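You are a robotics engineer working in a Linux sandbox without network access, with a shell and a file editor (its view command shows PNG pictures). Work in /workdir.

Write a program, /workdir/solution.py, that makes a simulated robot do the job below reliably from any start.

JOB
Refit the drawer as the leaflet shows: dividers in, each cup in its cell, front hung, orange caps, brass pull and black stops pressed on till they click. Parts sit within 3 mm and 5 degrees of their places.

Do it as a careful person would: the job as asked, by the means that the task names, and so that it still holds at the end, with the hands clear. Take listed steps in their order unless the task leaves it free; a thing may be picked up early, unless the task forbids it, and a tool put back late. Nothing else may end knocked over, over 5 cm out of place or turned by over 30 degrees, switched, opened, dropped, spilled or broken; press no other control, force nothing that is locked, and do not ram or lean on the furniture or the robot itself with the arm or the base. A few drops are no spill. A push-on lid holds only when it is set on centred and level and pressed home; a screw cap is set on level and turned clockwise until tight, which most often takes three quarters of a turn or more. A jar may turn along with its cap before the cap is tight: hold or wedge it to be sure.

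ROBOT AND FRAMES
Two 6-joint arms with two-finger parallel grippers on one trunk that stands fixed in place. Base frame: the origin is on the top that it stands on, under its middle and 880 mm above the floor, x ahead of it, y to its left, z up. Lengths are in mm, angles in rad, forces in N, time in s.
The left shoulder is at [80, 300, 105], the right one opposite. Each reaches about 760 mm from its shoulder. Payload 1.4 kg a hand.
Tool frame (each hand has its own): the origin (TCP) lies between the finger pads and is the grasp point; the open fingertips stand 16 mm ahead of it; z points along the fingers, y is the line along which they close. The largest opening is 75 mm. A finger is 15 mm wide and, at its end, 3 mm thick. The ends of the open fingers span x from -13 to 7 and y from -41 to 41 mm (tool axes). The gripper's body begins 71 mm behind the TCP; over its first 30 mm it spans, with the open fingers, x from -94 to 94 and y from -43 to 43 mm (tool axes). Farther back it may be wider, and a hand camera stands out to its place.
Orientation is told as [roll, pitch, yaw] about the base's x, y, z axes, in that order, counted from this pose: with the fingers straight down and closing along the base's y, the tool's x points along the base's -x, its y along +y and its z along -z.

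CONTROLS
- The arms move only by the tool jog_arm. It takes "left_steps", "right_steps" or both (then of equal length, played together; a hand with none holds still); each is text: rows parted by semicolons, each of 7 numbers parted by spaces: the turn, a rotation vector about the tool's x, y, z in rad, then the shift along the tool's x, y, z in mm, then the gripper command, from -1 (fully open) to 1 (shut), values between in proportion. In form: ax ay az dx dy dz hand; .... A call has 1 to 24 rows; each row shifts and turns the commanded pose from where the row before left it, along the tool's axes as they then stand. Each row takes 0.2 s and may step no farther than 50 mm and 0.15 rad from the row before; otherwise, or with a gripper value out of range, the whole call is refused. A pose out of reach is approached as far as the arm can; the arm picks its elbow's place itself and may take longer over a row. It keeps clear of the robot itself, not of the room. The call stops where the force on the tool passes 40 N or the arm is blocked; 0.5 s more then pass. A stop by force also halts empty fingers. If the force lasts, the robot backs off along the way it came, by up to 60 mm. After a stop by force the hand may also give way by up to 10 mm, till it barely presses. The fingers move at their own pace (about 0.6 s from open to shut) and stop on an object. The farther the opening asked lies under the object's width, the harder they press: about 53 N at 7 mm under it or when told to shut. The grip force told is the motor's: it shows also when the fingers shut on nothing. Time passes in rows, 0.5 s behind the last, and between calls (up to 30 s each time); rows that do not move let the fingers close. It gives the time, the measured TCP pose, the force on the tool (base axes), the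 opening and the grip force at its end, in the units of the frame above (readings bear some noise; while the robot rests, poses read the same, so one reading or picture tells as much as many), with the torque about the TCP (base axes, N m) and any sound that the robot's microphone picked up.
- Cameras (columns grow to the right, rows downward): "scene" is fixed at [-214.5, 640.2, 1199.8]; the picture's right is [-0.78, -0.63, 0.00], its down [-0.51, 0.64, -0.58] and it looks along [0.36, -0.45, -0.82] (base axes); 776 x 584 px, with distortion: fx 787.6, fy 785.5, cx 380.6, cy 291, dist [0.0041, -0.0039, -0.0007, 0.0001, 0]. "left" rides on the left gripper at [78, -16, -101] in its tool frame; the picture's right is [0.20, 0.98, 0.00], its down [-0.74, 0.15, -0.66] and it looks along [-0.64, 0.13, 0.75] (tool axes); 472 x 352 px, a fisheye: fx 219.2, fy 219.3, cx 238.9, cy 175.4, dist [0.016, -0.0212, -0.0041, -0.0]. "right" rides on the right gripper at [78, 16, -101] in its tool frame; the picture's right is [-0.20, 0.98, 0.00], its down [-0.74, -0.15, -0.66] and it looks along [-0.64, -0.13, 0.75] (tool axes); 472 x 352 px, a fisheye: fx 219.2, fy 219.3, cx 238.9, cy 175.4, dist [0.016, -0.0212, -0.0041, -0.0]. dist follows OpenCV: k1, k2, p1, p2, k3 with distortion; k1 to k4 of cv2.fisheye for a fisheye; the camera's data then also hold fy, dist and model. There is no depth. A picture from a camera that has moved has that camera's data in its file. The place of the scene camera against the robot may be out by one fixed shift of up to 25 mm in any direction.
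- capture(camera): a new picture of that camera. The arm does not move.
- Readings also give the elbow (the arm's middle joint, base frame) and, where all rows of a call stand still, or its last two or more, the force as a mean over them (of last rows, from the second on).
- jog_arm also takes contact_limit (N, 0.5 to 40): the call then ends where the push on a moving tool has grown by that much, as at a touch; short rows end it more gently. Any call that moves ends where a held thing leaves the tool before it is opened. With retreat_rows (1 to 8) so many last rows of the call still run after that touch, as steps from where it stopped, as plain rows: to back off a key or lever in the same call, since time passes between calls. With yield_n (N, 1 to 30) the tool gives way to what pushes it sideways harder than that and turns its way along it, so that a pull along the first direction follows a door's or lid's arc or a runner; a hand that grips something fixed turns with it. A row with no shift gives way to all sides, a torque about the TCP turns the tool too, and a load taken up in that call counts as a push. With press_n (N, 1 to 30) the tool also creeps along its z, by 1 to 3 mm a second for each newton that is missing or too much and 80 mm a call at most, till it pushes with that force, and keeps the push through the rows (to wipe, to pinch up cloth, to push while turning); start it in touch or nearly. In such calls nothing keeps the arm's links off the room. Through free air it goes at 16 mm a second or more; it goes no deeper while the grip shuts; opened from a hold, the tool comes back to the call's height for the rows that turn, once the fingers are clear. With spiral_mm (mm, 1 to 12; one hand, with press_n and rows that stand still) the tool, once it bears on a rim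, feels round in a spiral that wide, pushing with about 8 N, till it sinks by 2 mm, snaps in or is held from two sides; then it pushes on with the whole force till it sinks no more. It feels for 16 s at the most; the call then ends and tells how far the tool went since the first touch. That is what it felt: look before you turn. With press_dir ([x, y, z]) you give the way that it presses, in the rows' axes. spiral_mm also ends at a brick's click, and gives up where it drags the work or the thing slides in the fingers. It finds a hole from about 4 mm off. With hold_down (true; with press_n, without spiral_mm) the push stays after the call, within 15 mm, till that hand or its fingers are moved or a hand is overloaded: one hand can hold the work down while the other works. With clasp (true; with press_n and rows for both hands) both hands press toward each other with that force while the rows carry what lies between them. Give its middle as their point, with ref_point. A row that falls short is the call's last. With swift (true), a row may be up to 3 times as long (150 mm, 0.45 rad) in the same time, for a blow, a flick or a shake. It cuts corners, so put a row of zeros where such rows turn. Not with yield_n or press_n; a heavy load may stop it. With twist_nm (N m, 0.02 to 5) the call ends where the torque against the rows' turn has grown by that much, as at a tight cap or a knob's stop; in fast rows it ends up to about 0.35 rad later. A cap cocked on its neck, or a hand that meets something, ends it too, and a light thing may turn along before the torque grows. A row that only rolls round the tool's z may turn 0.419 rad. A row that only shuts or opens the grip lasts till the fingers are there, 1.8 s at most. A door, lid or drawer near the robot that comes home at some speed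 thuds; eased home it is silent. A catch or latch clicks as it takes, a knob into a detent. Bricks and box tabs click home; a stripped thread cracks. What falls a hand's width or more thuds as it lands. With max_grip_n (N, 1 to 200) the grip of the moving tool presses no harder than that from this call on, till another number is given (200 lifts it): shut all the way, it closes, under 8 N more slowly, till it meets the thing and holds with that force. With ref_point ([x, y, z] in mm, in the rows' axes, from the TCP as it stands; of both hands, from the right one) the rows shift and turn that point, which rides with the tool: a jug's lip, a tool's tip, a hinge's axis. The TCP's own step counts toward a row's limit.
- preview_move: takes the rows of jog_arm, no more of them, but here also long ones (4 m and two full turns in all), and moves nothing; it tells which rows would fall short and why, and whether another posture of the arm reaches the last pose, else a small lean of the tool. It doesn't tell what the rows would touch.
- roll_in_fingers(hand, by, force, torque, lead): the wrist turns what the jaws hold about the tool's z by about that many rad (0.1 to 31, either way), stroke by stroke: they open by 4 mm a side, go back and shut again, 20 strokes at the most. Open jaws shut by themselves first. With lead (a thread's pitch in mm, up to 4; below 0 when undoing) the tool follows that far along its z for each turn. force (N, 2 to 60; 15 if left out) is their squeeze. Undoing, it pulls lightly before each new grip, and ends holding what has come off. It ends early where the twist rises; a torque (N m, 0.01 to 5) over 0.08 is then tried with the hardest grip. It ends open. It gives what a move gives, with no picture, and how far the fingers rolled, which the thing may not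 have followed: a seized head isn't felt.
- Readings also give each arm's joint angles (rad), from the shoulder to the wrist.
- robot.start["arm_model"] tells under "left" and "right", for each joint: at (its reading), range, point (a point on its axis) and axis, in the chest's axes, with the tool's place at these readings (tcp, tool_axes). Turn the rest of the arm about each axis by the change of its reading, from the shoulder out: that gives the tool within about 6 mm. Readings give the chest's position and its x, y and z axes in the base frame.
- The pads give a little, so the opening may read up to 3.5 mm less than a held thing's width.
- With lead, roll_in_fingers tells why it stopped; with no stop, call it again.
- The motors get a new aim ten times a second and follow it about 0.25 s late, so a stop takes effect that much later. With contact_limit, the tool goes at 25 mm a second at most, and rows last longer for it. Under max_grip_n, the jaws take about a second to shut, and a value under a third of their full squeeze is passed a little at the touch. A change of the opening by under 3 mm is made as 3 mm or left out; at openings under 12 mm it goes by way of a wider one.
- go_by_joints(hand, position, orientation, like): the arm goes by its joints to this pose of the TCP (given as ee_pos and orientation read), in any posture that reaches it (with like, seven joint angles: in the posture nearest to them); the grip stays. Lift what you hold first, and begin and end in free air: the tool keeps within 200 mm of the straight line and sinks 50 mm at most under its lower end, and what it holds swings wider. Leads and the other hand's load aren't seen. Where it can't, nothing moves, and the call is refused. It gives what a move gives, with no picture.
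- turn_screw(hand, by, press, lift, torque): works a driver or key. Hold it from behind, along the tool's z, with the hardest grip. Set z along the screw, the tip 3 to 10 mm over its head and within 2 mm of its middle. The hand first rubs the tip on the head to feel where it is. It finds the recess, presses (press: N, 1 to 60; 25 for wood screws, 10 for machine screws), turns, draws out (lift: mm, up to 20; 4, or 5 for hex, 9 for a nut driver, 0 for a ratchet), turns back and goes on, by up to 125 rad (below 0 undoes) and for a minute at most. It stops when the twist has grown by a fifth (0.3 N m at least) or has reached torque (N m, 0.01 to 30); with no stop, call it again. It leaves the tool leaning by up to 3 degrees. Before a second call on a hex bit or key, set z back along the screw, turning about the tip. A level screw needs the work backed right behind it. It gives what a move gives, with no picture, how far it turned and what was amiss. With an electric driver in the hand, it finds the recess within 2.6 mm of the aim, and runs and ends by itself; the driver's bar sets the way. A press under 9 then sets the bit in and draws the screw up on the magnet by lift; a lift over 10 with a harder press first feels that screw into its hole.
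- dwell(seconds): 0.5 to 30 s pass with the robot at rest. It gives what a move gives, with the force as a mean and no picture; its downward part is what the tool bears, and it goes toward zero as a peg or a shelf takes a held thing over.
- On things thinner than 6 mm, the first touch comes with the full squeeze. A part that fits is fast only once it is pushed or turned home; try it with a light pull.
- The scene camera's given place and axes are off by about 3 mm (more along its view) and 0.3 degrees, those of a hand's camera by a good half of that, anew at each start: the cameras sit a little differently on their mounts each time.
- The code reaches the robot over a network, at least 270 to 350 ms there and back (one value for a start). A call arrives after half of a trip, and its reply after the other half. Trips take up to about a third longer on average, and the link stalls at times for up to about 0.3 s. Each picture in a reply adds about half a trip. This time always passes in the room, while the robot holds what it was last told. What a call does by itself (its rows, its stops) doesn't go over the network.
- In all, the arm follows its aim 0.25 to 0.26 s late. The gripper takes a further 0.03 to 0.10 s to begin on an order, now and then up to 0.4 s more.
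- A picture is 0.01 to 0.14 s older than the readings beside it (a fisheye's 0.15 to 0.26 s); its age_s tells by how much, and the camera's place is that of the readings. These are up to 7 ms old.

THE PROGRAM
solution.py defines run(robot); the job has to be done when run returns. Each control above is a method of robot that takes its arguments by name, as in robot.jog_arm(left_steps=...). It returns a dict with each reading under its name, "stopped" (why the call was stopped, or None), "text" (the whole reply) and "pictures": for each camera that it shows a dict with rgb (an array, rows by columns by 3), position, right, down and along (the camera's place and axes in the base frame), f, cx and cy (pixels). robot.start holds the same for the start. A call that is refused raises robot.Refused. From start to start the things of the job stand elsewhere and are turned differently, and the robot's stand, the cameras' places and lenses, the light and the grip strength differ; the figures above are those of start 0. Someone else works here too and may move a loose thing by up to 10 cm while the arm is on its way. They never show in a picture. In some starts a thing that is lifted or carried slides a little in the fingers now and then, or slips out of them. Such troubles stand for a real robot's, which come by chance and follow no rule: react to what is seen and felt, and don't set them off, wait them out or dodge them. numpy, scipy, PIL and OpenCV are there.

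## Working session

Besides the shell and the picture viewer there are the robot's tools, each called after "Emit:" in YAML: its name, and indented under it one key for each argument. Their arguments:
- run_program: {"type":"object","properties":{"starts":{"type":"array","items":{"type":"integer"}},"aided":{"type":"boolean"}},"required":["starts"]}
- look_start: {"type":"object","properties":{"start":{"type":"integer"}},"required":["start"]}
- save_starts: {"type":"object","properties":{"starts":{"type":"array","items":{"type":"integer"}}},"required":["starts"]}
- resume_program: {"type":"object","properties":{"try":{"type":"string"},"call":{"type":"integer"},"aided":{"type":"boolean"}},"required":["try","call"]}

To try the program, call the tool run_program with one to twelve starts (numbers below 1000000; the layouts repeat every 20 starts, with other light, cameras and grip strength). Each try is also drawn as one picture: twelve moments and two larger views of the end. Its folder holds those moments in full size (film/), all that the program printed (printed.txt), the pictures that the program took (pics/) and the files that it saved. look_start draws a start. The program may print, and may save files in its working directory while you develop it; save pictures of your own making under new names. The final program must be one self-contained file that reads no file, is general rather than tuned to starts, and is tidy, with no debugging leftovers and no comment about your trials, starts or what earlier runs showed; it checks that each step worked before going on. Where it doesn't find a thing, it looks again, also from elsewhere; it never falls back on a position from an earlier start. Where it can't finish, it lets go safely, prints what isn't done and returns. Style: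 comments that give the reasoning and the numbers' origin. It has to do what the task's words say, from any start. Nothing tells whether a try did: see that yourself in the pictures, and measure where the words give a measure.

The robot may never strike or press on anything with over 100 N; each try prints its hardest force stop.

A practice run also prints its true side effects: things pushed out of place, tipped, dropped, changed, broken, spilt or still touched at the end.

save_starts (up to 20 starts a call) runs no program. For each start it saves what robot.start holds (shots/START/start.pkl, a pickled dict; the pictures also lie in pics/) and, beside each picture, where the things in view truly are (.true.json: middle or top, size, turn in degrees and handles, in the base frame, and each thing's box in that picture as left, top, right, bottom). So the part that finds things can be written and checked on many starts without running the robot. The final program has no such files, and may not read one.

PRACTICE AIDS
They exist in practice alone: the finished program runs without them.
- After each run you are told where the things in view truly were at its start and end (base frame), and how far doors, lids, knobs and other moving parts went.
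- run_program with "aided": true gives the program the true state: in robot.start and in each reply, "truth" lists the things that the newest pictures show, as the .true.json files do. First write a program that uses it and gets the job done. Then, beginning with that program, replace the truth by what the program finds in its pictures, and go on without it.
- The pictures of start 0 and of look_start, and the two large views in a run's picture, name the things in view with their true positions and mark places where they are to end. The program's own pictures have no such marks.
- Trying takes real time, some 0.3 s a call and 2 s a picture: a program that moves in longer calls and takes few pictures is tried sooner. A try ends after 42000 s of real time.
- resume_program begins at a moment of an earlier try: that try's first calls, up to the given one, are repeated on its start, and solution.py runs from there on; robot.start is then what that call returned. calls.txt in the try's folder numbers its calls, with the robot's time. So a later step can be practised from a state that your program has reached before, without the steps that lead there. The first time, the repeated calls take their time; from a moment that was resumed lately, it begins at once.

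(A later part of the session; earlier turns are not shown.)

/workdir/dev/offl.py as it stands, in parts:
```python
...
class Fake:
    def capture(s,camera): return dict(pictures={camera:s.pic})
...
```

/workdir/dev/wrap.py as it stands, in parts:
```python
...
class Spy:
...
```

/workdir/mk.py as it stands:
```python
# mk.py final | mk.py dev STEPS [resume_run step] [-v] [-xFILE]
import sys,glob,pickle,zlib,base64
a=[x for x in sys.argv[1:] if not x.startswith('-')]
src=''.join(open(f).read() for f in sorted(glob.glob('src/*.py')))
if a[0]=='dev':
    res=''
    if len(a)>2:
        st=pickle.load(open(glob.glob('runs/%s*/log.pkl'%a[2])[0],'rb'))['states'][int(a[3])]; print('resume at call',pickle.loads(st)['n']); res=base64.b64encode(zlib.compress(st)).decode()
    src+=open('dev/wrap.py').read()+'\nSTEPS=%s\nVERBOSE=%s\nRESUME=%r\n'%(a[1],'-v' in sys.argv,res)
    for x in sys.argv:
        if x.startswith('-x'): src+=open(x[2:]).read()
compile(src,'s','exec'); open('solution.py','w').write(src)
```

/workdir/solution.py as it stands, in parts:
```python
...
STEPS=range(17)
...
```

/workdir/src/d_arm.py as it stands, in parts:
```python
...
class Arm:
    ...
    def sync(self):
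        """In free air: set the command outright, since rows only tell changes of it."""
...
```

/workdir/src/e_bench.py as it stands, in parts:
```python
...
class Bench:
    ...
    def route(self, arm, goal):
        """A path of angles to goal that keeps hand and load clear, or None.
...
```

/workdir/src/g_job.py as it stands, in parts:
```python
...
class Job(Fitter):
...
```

```bash
cd /workdir && cat > dev/x_sync.py <<'EOF'

_ls = load_state
def load_state(job, st):
    _ls(job, st)
    for a in job.arms:
        a.command, a.synced, a.asked_opening = a.motors, False, a.opening
        a.sync()
EOF
grep -n "SETBACK\|STEP 1[34]\|DETECT" runs/035_start122/out.txt | sed -n 8,20p | cut -c1-150; grep -n "SETBACK\|STEP 1[34]\|DETECT" runs/035_start132/out.txt | sed -n 8,20p | cut -c1-150; python3 mk.py dev '(13,)' 035_start122 13 -xdev/x_sync.py
```

```text
39:[50 86s]  DETECT white cup [ 407.1 -327.3   15.9] [-0.2 -0.2 -0.3]
40:[50 86s]  DETECT black stop [ 211.9 -208.9   16.1] [ 0.  0. -0.] [ 249.6 -306.2   16.1] [ 0. -0.  0.]
41:[50 86s]  DETECT orange cap [ 249.9 -213.    16. ] [ 0. -0. -0.] [ 249.9 -259.    16.1] [ 0. -0. -0.]
412:[435 819s] SETBACK the white cup is not where it was
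423:[450 841s]   DETECT white cup [ 474.9 -305.1   16.1] [ 0.   0.  -0.4]
496:[533 1014s] SETBACK the right arm stopped: no reach
498:[534 1016s] SETBACK the right arm stopped: no reach
590:[629 1155s] === STEP 13 real 5169
636:[681 1205s] SETBACK the right arm stopped: stopped in row 11 (right hand): the held thing left the tool; the commanded pose is now the measured on
647:[697 1231s]   DETECT orange cap [ 278. -176.   16.] [0. 0. 0.]
648:[697 1231s] SETBACK no grip on the orange cap can be reached
658:[709 1255s]   DETECT orange cap [ 277.6 -176.1   16. ] [ 0. -0. -0.]
659:[709 1255s] SETBACK no grip on the orange cap can be reached
39:[50 87s]  DETECT white cup [ 406.2 -327.2   16.1] [-0.1 -0.  -0.7]
40:[50 87s]  DETECT black stop [ 249.8 -306.5   16.3] [ 0.  0. -0.] [ 193.  -212.9   16. ] [ 0. -0. -0.]
41:[50 87s]  DETECT orange cap [ 249.9 -212.9   16. ] [ 0. -0.  0.] [ 249.9 -259.1   16.1] [ 0.  -0.1  0. ]
545:[571 1073s] === STEP 13 real 4958
649:[685 1223s] === STEP 14 real 5387
796:[848 1344s] SETBACK the right arm stopped: stopped in row 12 (right hand): the held thing left the tool; the commanded pose is now the measured on
807:[864 1368s]   DETECT brass pull None
828:[894 1414s]   DETECT brass pull [ 425.1 -239.1   15.6] [ -0.1  -0.2 -12.9]
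829:[894 1414s] SETBACK no grip on the brass pull can be reached
839:[906 1448s]   DETECT brass pull [ 425.2 -239.    15.6] [  0.1  -0.3 -12.6]
840:[906 1448s] SETBACK no grip on the brass pull can be reached
850:[918 1475s]   DETECT brass pull [ 425.1 -238.4   15.8] [ -0.1  -0.4 -12. ]
851:[918 1475s] SETBACK no grip on the brass pull can be reached
resume at call 629
```

Emit:
resume_program:
  try: "035_start122"
  call: 697
  aided: true

```text
start 122: the program crashed; ended at 1231 s after 0 calls; force stops 0; side effects: none; picture: runs/036_start122/film.png
truly, at the start (base frame, mm): long divider middle [330.0, 408.0, 34.0], turned 0.0 degrees; long divider middle [330.0, 371.0, 34.0], turned 0.0 degrees; short divider middle [285.0, 334.0, 34.0], turned 0.0 degrees; short divider middle [285.0, 297.0, 34.0], turned 0.0 degrees; short divider middle [285.0, 260.0, 34.0], turned 0.0 degrees; short divider middle [285.0, 223.0, 34.0], turned 0.0 degrees; sage drawer front panel middle [340.0, -393.0, 62.0], turned 0.0 degrees; red insert cup middle [315.0, -309.0, 42.0], turned -90.0 degrees; blue insert cup middle [315.0, -227.0, 42.0], turned -90.0 degrees; yellow insert cup middle [407.0, -244.0, 42.0], turned -90.0 degrees; white insert cup middle [407.0, -326.0, 42.0], turned -90.0 degrees; brass edge pull middle [183.0, -292.0, 30.0], turned -90.0 degrees; locking cap middle [250.0, -213.0, 24.0], turned -90.0 degrees; rubber stop middle [250.0, -306.0, 23.0], turned -90.0 degrees; locking cap middle [250.0, -259.0, 24.0], turned -90.0 degrees; rubber stop middle [212.0, -209.0, 23.0], turned 176.0 degrees
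truly, at the end (base frame, mm): long divider middle [263.0, 0.0, 48.0], turned -90.0 degrees; long divider middle [331.0, 0.0, 48.0], turned -90.0 degrees; short divider middle [296.0, 90.0, 48.0], turned 0.0 degrees; short divider middle [296.0, -30.0, 48.0], turned 0.0 degrees; short divider middle [297.0, -90.0, 48.0], turned 0.0 degrees; short divider middle [296.0, 30.0, 48.0], turned 0.0 degrees; sage drawer front panel middle [193.0, 1.0, 74.0], turned -90.0 degrees; red insert cup middle [297.0, 61.0, 56.0], turned -89.0 degrees; blue insert cup middle [364.0, 0.0, 56.0], turned -91.0 degrees; yellow insert cup middle [297.0, -61.0, 56.0], turned -89.0 degrees; white insert cup middle [228.0, -1.0, 56.0], turned -90.0 degrees; brass edge pull middle [183.0, -292.0, 30.0], turned -90.0 degrees; locking cap middle [210.0, -126.0, 97.0], turned -30.0 degrees; rubber stop middle [250.0, -306.0, 23.0], turned -90.0 degrees; locking cap middle [277.0, -176.0, 24.0], turned -58.0 degrees; rubber stop middle [212.0, -209.0, 23.0], turned 176.0 degrees
Traceback (most recent call last):
  File "solution.py", line 2187, in run
    job = DEV['job'] = Job(Spy(robot)); LOG.append(dict(k='start', n=0, r=robot.start))
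                       ~~~^^^^^^^^^^^^
  File "solution.py", line 1988, in __init__
    super().__init__(robot, parts)
    ~~~~~~~~~~~~~~~~^^^^^^^^^^^^^^
  File "solution.py", line 1170, in __init__
    self.arms = self.left, self.right = Arm(robot, "left"), Arm(robot, "right")
                                        ~~~^^^^^^^^^^^^^^^
  File "solution.py", line 779, in __init__
    self.lens = Lens(start["pictures"][side])
                     ~~~~~~~~~~~~~~~~~^^^^^^
KeyError: 'left'

During handling of the above exception, another exception occurred:

Traceback (most recent call last):
  File "solution.py", line 2195, in run
    say(traceback.format_exc()); print('step', i, traceback.format_exc().strip().split('\n')[-1][:200])
                                               ^
UnboundLocalError: cannot access local variable 'i' where it is not associated with a value
```

Emit:
resume_program:
  try: "035_start122"
  call: 682
  aided: true

```text
start 122: the program crashed; ended at 1208 s after 0 calls; force stops 0; side effects: none; picture: runs/037_start122/film.png
truly, at the start (base frame, mm): long divider middle [330.0, 408.0, 34.0], turned 0.0 degrees; long divider middle [330.0, 371.0, 34.0], turned 0.0 degrees; short divider middle [285.0, 334.0, 34.0], turned 0.0 degrees; short divider middle [285.0, 297.0, 34.0], turned 0.0 degrees; short divider middle [285.0, 260.0, 34.0], turned 0.0 degrees; short divider middle [285.0, 223.0, 34.0], turned 0.0 degrees; sage drawer front panel middle [340.0, -393.0, 62.0], turned 0.0 degrees; red insert cup middle [315.0, -309.0, 42.0], turned -90.0 degrees; blue insert cup middle [315.0, -227.0, 42.0], turned -90.0 degrees; yellow insert cup middle [407.0, -244.0, 42.0], turned -90.0 degrees; white insert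 cup middle [407.0, -326.0, 42.0], turned -90.0 degrees; brass edge pull middle [183.0, -292.0, 30.0], turned -90.0 degrees; locking cap middle [250.0, -213.0, 24.0], turned -90.0 degrees; rubber stop middle [250.0, -306.0, 23.0], turned -90.0 degrees; locking cap middle [250.0, -259.0, 24.0], turned -90.0 degrees; rubber stop middle [212.0, -209.0, 23.0], turned 176.0 degrees
truly, at the end (base frame, mm): long divider middle [263.0, 0.0, 48.0], turned -90.0 degrees; long divider middle [331.0, 0.0, 48.0], turned -90.0 degrees; short divider middle [296.0, 90.0, 48.0], turned 0.0 degrees; short divider middle [296.0, -30.0, 48.0], turned 0.0 degrees; short divider middle [297.0, -90.0, 48.0], turned 0.0 degrees; short divider middle [296.0, 30.0, 48.0], turned 0.0 degrees; sage drawer front panel middle [193.0, 1.0, 74.0], turned -90.0 degrees; red insert cup middle [297.0, 61.0, 56.0], turned -89.0 degrees; blue insert cup middle [364.0, 0.0, 56.0], turned -91.0 degrees; yellow insert cup middle [297.0, -61.0, 56.0], turned -89.0 degrees; white insert cup middle [228.0, -1.0, 56.0], turned -90.0 degrees; brass edge pull middle [183.0, -292.0, 30.0], turned -90.0 degrees; locking cap middle [210.0, -126.0, 97.0], turned -30.0 degrees; rubber stop middle [250.0, -306.0, 23.0], turned -90.0 degrees; locking cap middle [277.0, -176.0, 24.0], turned -58.0 degrees; rubber stop middle [212.0, -209.0, 23.0], turned 176.0 degrees
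Traceback (most recent call last):
  File "solution.py", line 2187, in run
    job = DEV['job'] = Job(Spy(robot)); LOG.append(dict(k='start', n=0, r=robot.start))
                       ~~~^^^^^^^^^^^^
  File "solution.py", line 1988, in __init__
    super().__init__(robot, parts)
    ~~~~~~~~~~~~~~~~^^^^^^^^^^^^^^
  File "solution.py", line 1170, in __init__
    self.arms = self.left, self.right = Arm(robot, "left"), Arm(robot, "right")
                                        ~~~^^^^^^^^^^^^^^^
  File "solution.py", line 779, in __init__
    self.lens = Lens(start["pictures"][side])
                     ~~~~~~~~~~~~~~~~~^^^^^^
KeyError: 'left'

During handling of the above exception, another exception occurred:

Traceback (most recent call last):
  File "solution.py", line 2195, in run
    say(traceback.format_exc()); print('step', i, traceback.format_exc().strip().split('\n')[-1][:200])
                                               ^
UnboundLocalError: cannot access local variable 'i' where it is not associated with a value
```

```bash
cd /workdir && sed -n '626,632p;679,686p' runs/035_start122/calls.txt | cut -c1-150; cat >> dev/x_sync.py <<'EOF'
_si = Spy.__init__
def _init(s, robot):
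    _si(s, robot)
    s.start = dict(robot.start); s.start['pictures'] = dict(s.start.get('pictures') or {})
    for c in ('left', 'right'):
        if c not in s.start['pictures']: s.start['pictures'][c] = robot.capture(camera=c)['pictures'][c]
    print(sorted(s.start)[:3], 'arm_model' in s.start)
Spy.__init__ = _init
EOF
python3 mk.py dev '(13,)' 035_start122 13 -xdev/x_sync.py; ls dev/x*
```

```text
626 1149.4 s jog_arm
627 1151.3 s jog_arm
628 1152.5 s jog_arm
629 1155.2 s jog_arm
630 1155.4 s preview_move
631 1158.4 s jog_arm
632 1160.1 s jog_arm
679 1201.2 s jog_arm
680 1202.3 s preview_move
681 1205.4 s jog_arm
682 1208.0 s jog_arm
683 1208.2 s preview_move
684 1209.2 s go_by_joints
685 1212.8 s jog_arm
686 1214.2 s jog_arm
resume at call 629
dev/x_lean.py
dev/x_probe.py
dev/x_sync.py
dev/x_topple.py
```

Emit:
resume_program:
  try: "035_start122"
  call: 682
  aided: true

```text
start 122: the program ran to its end; ended at 1211 s after 4 calls; force stops 0; side effects: none; picture: runs/038_start122/film.png
truly, at the start (base frame, mm): long divider middle [330.0, 408.0, 34.0], turned 0.0 degrees; long divider middle [330.0, 371.0, 34.0], turned 0.0 degrees; short divider middle [285.0, 334.0, 34.0], turned 0.0 degrees; short divider middle [285.0, 297.0, 34.0], turned 0.0 degrees; short divider middle [285.0, 260.0, 34.0], turned 0.0 degrees; short divider middle [285.0, 223.0, 34.0], turned 0.0 degrees; sage drawer front panel middle [340.0, -393.0, 62.0], turned 0.0 degrees; red insert cup middle [315.0, -309.0, 42.0], turned -90.0 degrees; blue insert cup middle [315.0, -227.0, 42.0], turned -90.0 degrees; yellow insert cup middle [407.0, -244.0, 42.0], turned -90.0 degrees; white insert cup middle [407.0, -326.0, 42.0], turned -90.0 degrees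; brass edge pull middle [183.0, -292.0, 30.0], turned -90.0 degrees; locking cap middle [250.0, -213.0, 24.0], turned -90.0 degrees; rubber stop middle [250.0, -306.0, 23.0], turned -90.0 degrees; locking cap middle [250.0, -259.0, 24.0], turned -90.0 degrees; rubber stop middle [212.0, -209.0, 23.0], turned 176.0 degrees
truly, at the end (base frame, mm): long divider middle [263.0, 0.0, 48.0], turned -90.0 degrees; long divider middle [331.0, 0.0, 48.0], turned -90.0 degrees; short divider middle [296.0, 90.0, 48.0], turned 0.0 degrees; short divider middle [296.0, -30.0, 48.0], turned 0.0 degrees; short divider middle [297.0, -90.0, 48.0], turned 0.0 degrees; short divider middle [296.0, 30.0, 48.0], turned 0.0 degrees; sage drawer front panel middle [193.0, 1.0, 74.0], turned -90.0 degrees; red insert cup middle [297.0, 61.0, 56.0], turned -89.0 degrees; blue insert cup middle [364.0, 0.0, 56.0], turned -91.0 degrees; yellow insert cup middle [297.0, -61.0, 56.0], turned -89.0 degrees; white insert cup middle [228.0, -1.0, 56.0], turned -90.0 degrees; brass edge pull middle [183.0, -292.0, 30.0], turned -90.0 degrees; locking cap middle [210.0, -126.0, 97.0], turned -30.0 degrees; rubber stop middle [250.0, -306.0, 23.0], turned -90.0 degrees; locking cap middle [277.0, -176.0, 24.0], turned -58.0 degrees; rubber stop middle [212.0, -209.0, 23.0], turned 176.0 degrees
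['arm_model', 'chest axes', 'chest position'] True
step 0 ValueError: max() iterable argument is empty
```

```bash
cd /workdir && cat >> dev/x_sync.py <<'EOF'
_steps = Job.steps
def _st(job):
    g = _steps(job)
    for i in range(17):
        keep = [p.placed for p in job.parts]
        if i < min(STEPS):
            for p in job.parts: p.placed = False
        s = next(g)
        for p, k in zip(job.parts, keep): p.placed = k
        yield s
Job.steps = _st
EOF
python3 mk.py dev '(13,14,15,16)' 035_start122 13 -xdev/x_sync.py
```

```text
resume at call 629
```

Emit:
resume_program:
  try: "035_start122"
  call: 682
  aided: true

```text
start 122: the program ran to its end; ended at 2081 s after 1002 calls; force stops 0; side effects: none; picture: runs/039_start122/film.png
truly, at the start (base frame, mm): long divider middle [330.0, 408.0, 34.0], turned 0.0 degrees; long divider middle [330.0, 371.0, 34.0], turned 0.0 degrees; short divider middle [285.0, 334.0, 34.0], turned 0.0 degrees; short divider middle [285.0, 297.0, 34.0], turned 0.0 degrees; short divider middle [285.0, 260.0, 34.0], turned 0.0 degrees; short divider middle [285.0, 223.0, 34.0], turned 0.0 degrees; sage drawer front panel middle [340.0, -393.0, 62.0], turned 0.0 degrees; red insert cup middle [315.0, -309.0, 42.0], turned -90.0 degrees; blue insert cup middle [315.0, -227.0, 42.0], turned -90.0 degrees; yellow insert cup middle [407.0, -244.0, 42.0], turned -90.0 degrees; white insert cup middle [407.0, -326.0, 42.0], turned -90.0 degrees; brass edge pull middle [183.0, -292.0, 30.0], turned -90.0 degrees; locking cap middle [250.0, -213.0, 24.0], turned -90.0 degrees; rubber stop middle [250.0, -306.0, 23.0], turned -90.0 degrees; locking cap middle [250.0, -259.0, 24.0], turned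 -90.0 degrees; rubber stop middle [212.0, -209.0, 23.0], turned 176.0 degrees
truly, at the end (base frame, mm): long divider middle [263.0, 0.0, 48.0], turned -90.0 degrees; long divider middle [331.0, 0.0, 48.0], turned -90.0 degrees; short divider middle [296.0, 91.0, 48.0], turned 0.0 degrees; short divider middle [296.0, -30.0, 48.0], turned 0.0 degrees; short divider middle [297.0, -90.0, 48.0], turned 0.0 degrees; short divider middle [296.0, 30.0, 48.0], turned 0.0 degrees; sage drawer front panel middle [193.0, 0.0, 74.0], turned -90.0 degrees; red insert cup middle [297.0, 61.0, 56.0], turned -89.0 degrees; blue insert cup middle [364.0, 0.0, 56.0], turned -91.0 degrees; yellow insert cup middle [297.0, -61.0, 56.0], turned -89.0 degrees; white insert cup middle [228.0, -1.0, 56.0], turned -90.0 degrees; brass edge pull middle [168.0, 0.0, 112.0], turned -90.0 degrees; locking cap middle [210.0, -126.0, 97.0], turned -30.0 degrees; rubber stop middle [404.0, 120.0, 93.0], turned -30.0 degrees; locking cap middle [210.0, 126.0, 97.0], turned -90.0 degrees; rubber stop middle [404.0, -120.0, 93.0], turned -125.0 degrees
['arm_model', 'chest axes', 'chest position'] True
Setback: the orange cap is not where it was.
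Setback: the fingers do not come down over the orange cap.
Setback: the fingers do not come down over the orange cap.
The drawer is refitted.
```

```bash
cd /workdir && grep -v "look\|measure\|search" runs/039_start122/out.txt | cut -c1-190 | head -70; grep -c "route.*ok" runs/039_start122/out.txt;  grep "route.*NONE" runs/039_start122/out.txt
```

```text
[631 1211s] === STEP 13 real 8
[632 1211s] route r to [ 297.  -298.4  157.5] [ 0.3 -6.  -0.1] ok
[634 1217s]  opening r 36 -> 36.0
[636 1217s]    <preview_move> None right hand would fall short: row 10 (row 10: the arm would meet the robot's body; short by 35.0 mm and 0.0 rad; no clear posture reaches the last pose from
[637 1217s]    <preview_move> None right hand would fall short: row 10 (row 10: the arm would meet the robot's body; short by 33.0 mm and 0.0 rad; no clear posture reaches the last pose from
[638 1217s]    <preview_move> None right hand would fall short: row 10 (row 10: the arm would meet the robot's body; short by 27.0 mm and 0.0 rad; no clear posture reaches the last pose from
[639 1217s]    <preview_move> None right hand would fall short: row 10 (row 10: the arm would meet the robot's body; short by 20.0 mm and 0.0 rad; no clear posture reaches the last pose from
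[641 1217s]    <preview_move> None right hand would fall short: row 8, 9, 10 (row 8: the arm would meet the robot's body; short by 5.0 mm and 0.017 rad; no clear posture reaches the last pos
[642 1217s]    <preview_move> None right hand would fall short: row 9, 10 (row 9: the arm would meet the robot's body; short by 15.0 mm and 0.052 rad; no clear posture reaches the last pose 
[643 1217s]    <preview_move> None right hand would fall short: row 9, 10 (row 9: the arm would meet the robot's body; short by 15.0 mm and 0.052 rad; no clear posture reaches the last pose 
[644 1217s]    <preview_move> None right hand would fall short: row 9, 10 (row 9: the arm would meet the robot's body; short by 12.0 mm and 0.052 rad; no clear posture reaches the last pose 
[645 1217s]    <preview_move> None right hand would fall short: row 9, 10 (row 9: the arm would meet the robot's body; short by 9.0 mm and 0.035 rad; no clear posture reaches the last pose f
[646 1217s]    <preview_move> None right hand would fall short: row 7, 8, 9, 10 (row 7: the arm would meet the robot's body; short by 13.0 mm and 0.07 rad; no clear posture reaches the last 
[647 1217s]    <preview_move> None right hand would fall short: row 7, 8, 9, 10 (row 7: the arm would meet the robot's body; short by 12.0 mm and 0.07 rad; no clear posture reaches the last 
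[648 1217s]    <preview_move> None right hand would fall short: row 7, 8, 9, 10 (row 7: the arm would meet the robot's body; short by 10.0 mm and 0.052 rad; no clear posture reaches the last
[649 1217s]    <preview_move> None right hand would fall short: row 7, 8, 9, 10 (row 7: the arm would meet the robot's body; short by 9.0 mm and 0.052 rad; no clear posture reaches the last 
[650 1217s]    <preview_move> None right hand would fall short: row 7, 8, 9, 10 (row 7: the arm would meet the robot's body; short by 8.0 mm and 0.052 rad; no clear posture reaches the last 
[651 1217s]    <preview_move> None right hand would fall short: row 10 (row 10: the arm would meet the robot's body; short by 32.0 mm and 0.0 rad; no clear posture reaches the last pose from
[652 1217s]    <preview_move> None right hand would fall short: row 10 (row 10: the arm would meet the robot's body; short by 25.0 mm and 0.0 rad; no clear posture reaches the last pose from
[653 1217s]    <preview_move> None right hand would fall short: row 10 (row 10: the arm would meet the robot's body; short by 16.0 mm and 0.0 rad; no clear posture reaches the last pose from
[654 1217s]    <preview_move> None right hand would fall short: row 10 (row 10: the arm would meet the robot's body; short by 6.0 mm and 0.0 rad; no clear posture reaches the last pose from 
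[656 1217s]    <preview_move> None right hand would fall short: row 9, 10 (row 9: the arm would meet the robot's body; short by 15.0 mm and 0.07 rad; no clear posture reaches the last pose f
[657 1217s]    <preview_move> None right hand would fall short: row 9, 10 (row 9: the arm would meet the robot's body; short by 12.0 mm and 0.052 rad; no clear posture reaches the last pose 
[658 1217s]    <preview_move> None right hand would fall short: row 9, 10 (row 9: the arm would meet the robot's body; short by 9.0 mm and 0.052 rad; no clear posture reaches the last pose f
[659 1217s]    <preview_move> None right hand would fall short: row 9, 10 (row 9: the arm would meet the robot's body; short by 5.0 mm and 0.035 rad; no clear posture reaches the last pose f
[660 1217s]    <preview_move> None right hand would fall short: row 10 (row 10: the arm would meet the robot's body; short by 35.0 mm and 0.0 rad; no clear posture reaches the last pose from
[661 1217s]    <preview_move> None right hand would fall short: row 8, 9, 10 (row 8: the arm would meet the robot's body; short by 14.0 mm and 0.07 rad; no clear posture reaches the last pos
[662 1217s]    <preview_move> None right hand would fall short: row 8, 9, 10 (row 8: the arm would meet the robot's body; short by 12.0 mm and 0.07 rad; no clear posture reaches the last pos
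[663 1217s]    <preview_move> None right hand would fall short: row 8, 9, 10 (row 8: the arm would meet the robot's body; short by 10.0 mm and 0.052 rad; no clear posture reaches the last po
[664 1217s]    <preview_move> None right hand would fall short: row 8, 9, 10 (row 8: the arm would meet the robot's body; short by 7.0 mm and 0.035 rad; no clear posture reaches the last pos
[665 1217s]    <preview_move> None right hand would fall short: row 8, 9, 10 (row 8: the arm would meet the robot's body; short by 4.0 mm and 0.017 rad; no clear posture reaches the last pos
[666 1217s]    <preview_move> None right hand would fall short: row 7, 8, 9, 10 (row 7: the arm would meet the robot's body; short by 15.0 mm and 0.105 rad; no clear posture reaches the last
[667 1217s]    <preview_move> None right hand would fall short: row 7, 8, 9, 10 (row 7: the arm would meet the robot's body; short by 14.0 mm and 0.105 rad; no clear posture reaches the last
[668 1217s]    <preview_move> None right hand would fall short: row 7, 8, 9, 10 (row 7: the arm would meet the robot's body; short by 14.0 mm and 0.105 rad; no clear posture reaches the last
[669 1217s]    <preview_move> None right hand would fall short: row 7, 8, 9, 10 (row 7: the arm would meet the robot's body; short by 12.0 mm and 0.087 rad; no clear posture reaches the last
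[670 1217s]    <preview_move> None right hand would fall short: row 7, 8, 9, 10 (row 7: the arm would meet the robot's body; short by 10.0 mm and 0.07 rad; no clear posture reaches the last 
[672 1217s] grip right orange cap pick [ 249.9 -259.    36.6] [ 0. -0. -0.] w 16 place [ 69.8 103.3  20.5] [  0.   -0.  116.8] RELAY
[672 1217s] PICK orange cap
[673 1245s]  opening r 36 -> 36.0
[674 1245s]  route r to [ 249.9 -259.    65.9] [ 0. -0. -0.] ok
[677 1250s] SETBACK the orange cap is not where it was
[679 1254s] route r to [ 296.4 -298.5  156.9] [ 0.5 -5.9 -0. ] ok
[680 1257s] FIND orange cap
[681 1259s]  opening r 0 -> 0.0
[682 1259s]  route r to [ 227.8 -156.1  147.3] [-0.  -1.5 29.7] ok
[685 1262s]  route r to [ 283.9 -211.3  150.4] [ -0.   -4.1 -11.8] ok
[688 1267s]  route r to [ 250.8 -196.8  152.9] [-0.  -0.8  3.6] ok
[691 1270s]  route r to [ 296.4 -298.6  157.7] [ 0.4 -6.  -0.1] ok
[692 1273s]   DETECT orange cap [ 277.6 -176.4   16. ] [ 0.  0. -0.]
[693 1273s] grip right orange cap pick [ 279.4 -180.1   35.8] [  0.   22.2 -64.7] w 16 place [  82.1 -113.8   19.7] [   0.    22.2 -164.2] RELAY
[693 1273s] PICK orange cap
[694 1294s]  opening r 25 -> 25.0
[694 1294s]  headroom 0 -> 60
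[695 1294s]  route r to [ 279.4 -180.1  125.8] [  0.   22.2 -64.7] ok
[701 1308s] SETBACK the fingers do not come down over the orange cap
[703 1312s] route r to [ 296.5 -298.5  157.8] [ 0.4 -5.9 -0.1] ok
[705 1316s] grip right orange cap pick [ 278.9 -180.8   35.3] [ -0.   25.1 -68. ] w 16 place [  62.7 -115.7   19.4] [   0.    25.2 -157. ] RELAY
[705 1316s] PICK orange cap
[706 1333s]  opening r 25 -> 25.0
[706 1333s]  headroom 0 -> 60
[707 1333s]  route r to [ 278.9 -180.8  125.7] [ -0.   25.1 -68. ] ok
[713 1348s] SETBACK the fingers do not come down over the orange cap
[715 1351s] route r to [ 296.4 -298.7  157.8] [ 0.5 -5.9 -0.2] ok
[717 1355s] grip right orange cap pick [ 281.2 -179.3   35.6] [ -0.   21.8 -66.7] w 16 place [ 104.2 -112.7   19.7] [   0.    22.  -174.4] RELAY
[717 1355s] PICK orange cap
[718 1371s]  opening r 25 -> 25.0
[718 1371s]  headroom 0 -> 60
[719 1371s]  route r to [ 281.2 -179.3  125.7] [ -0.   21.8 -66.7] ok
[726 1388s]  opening r 0 -> 14.6
[726 1388s]  headroom 38 -> 88
38
```

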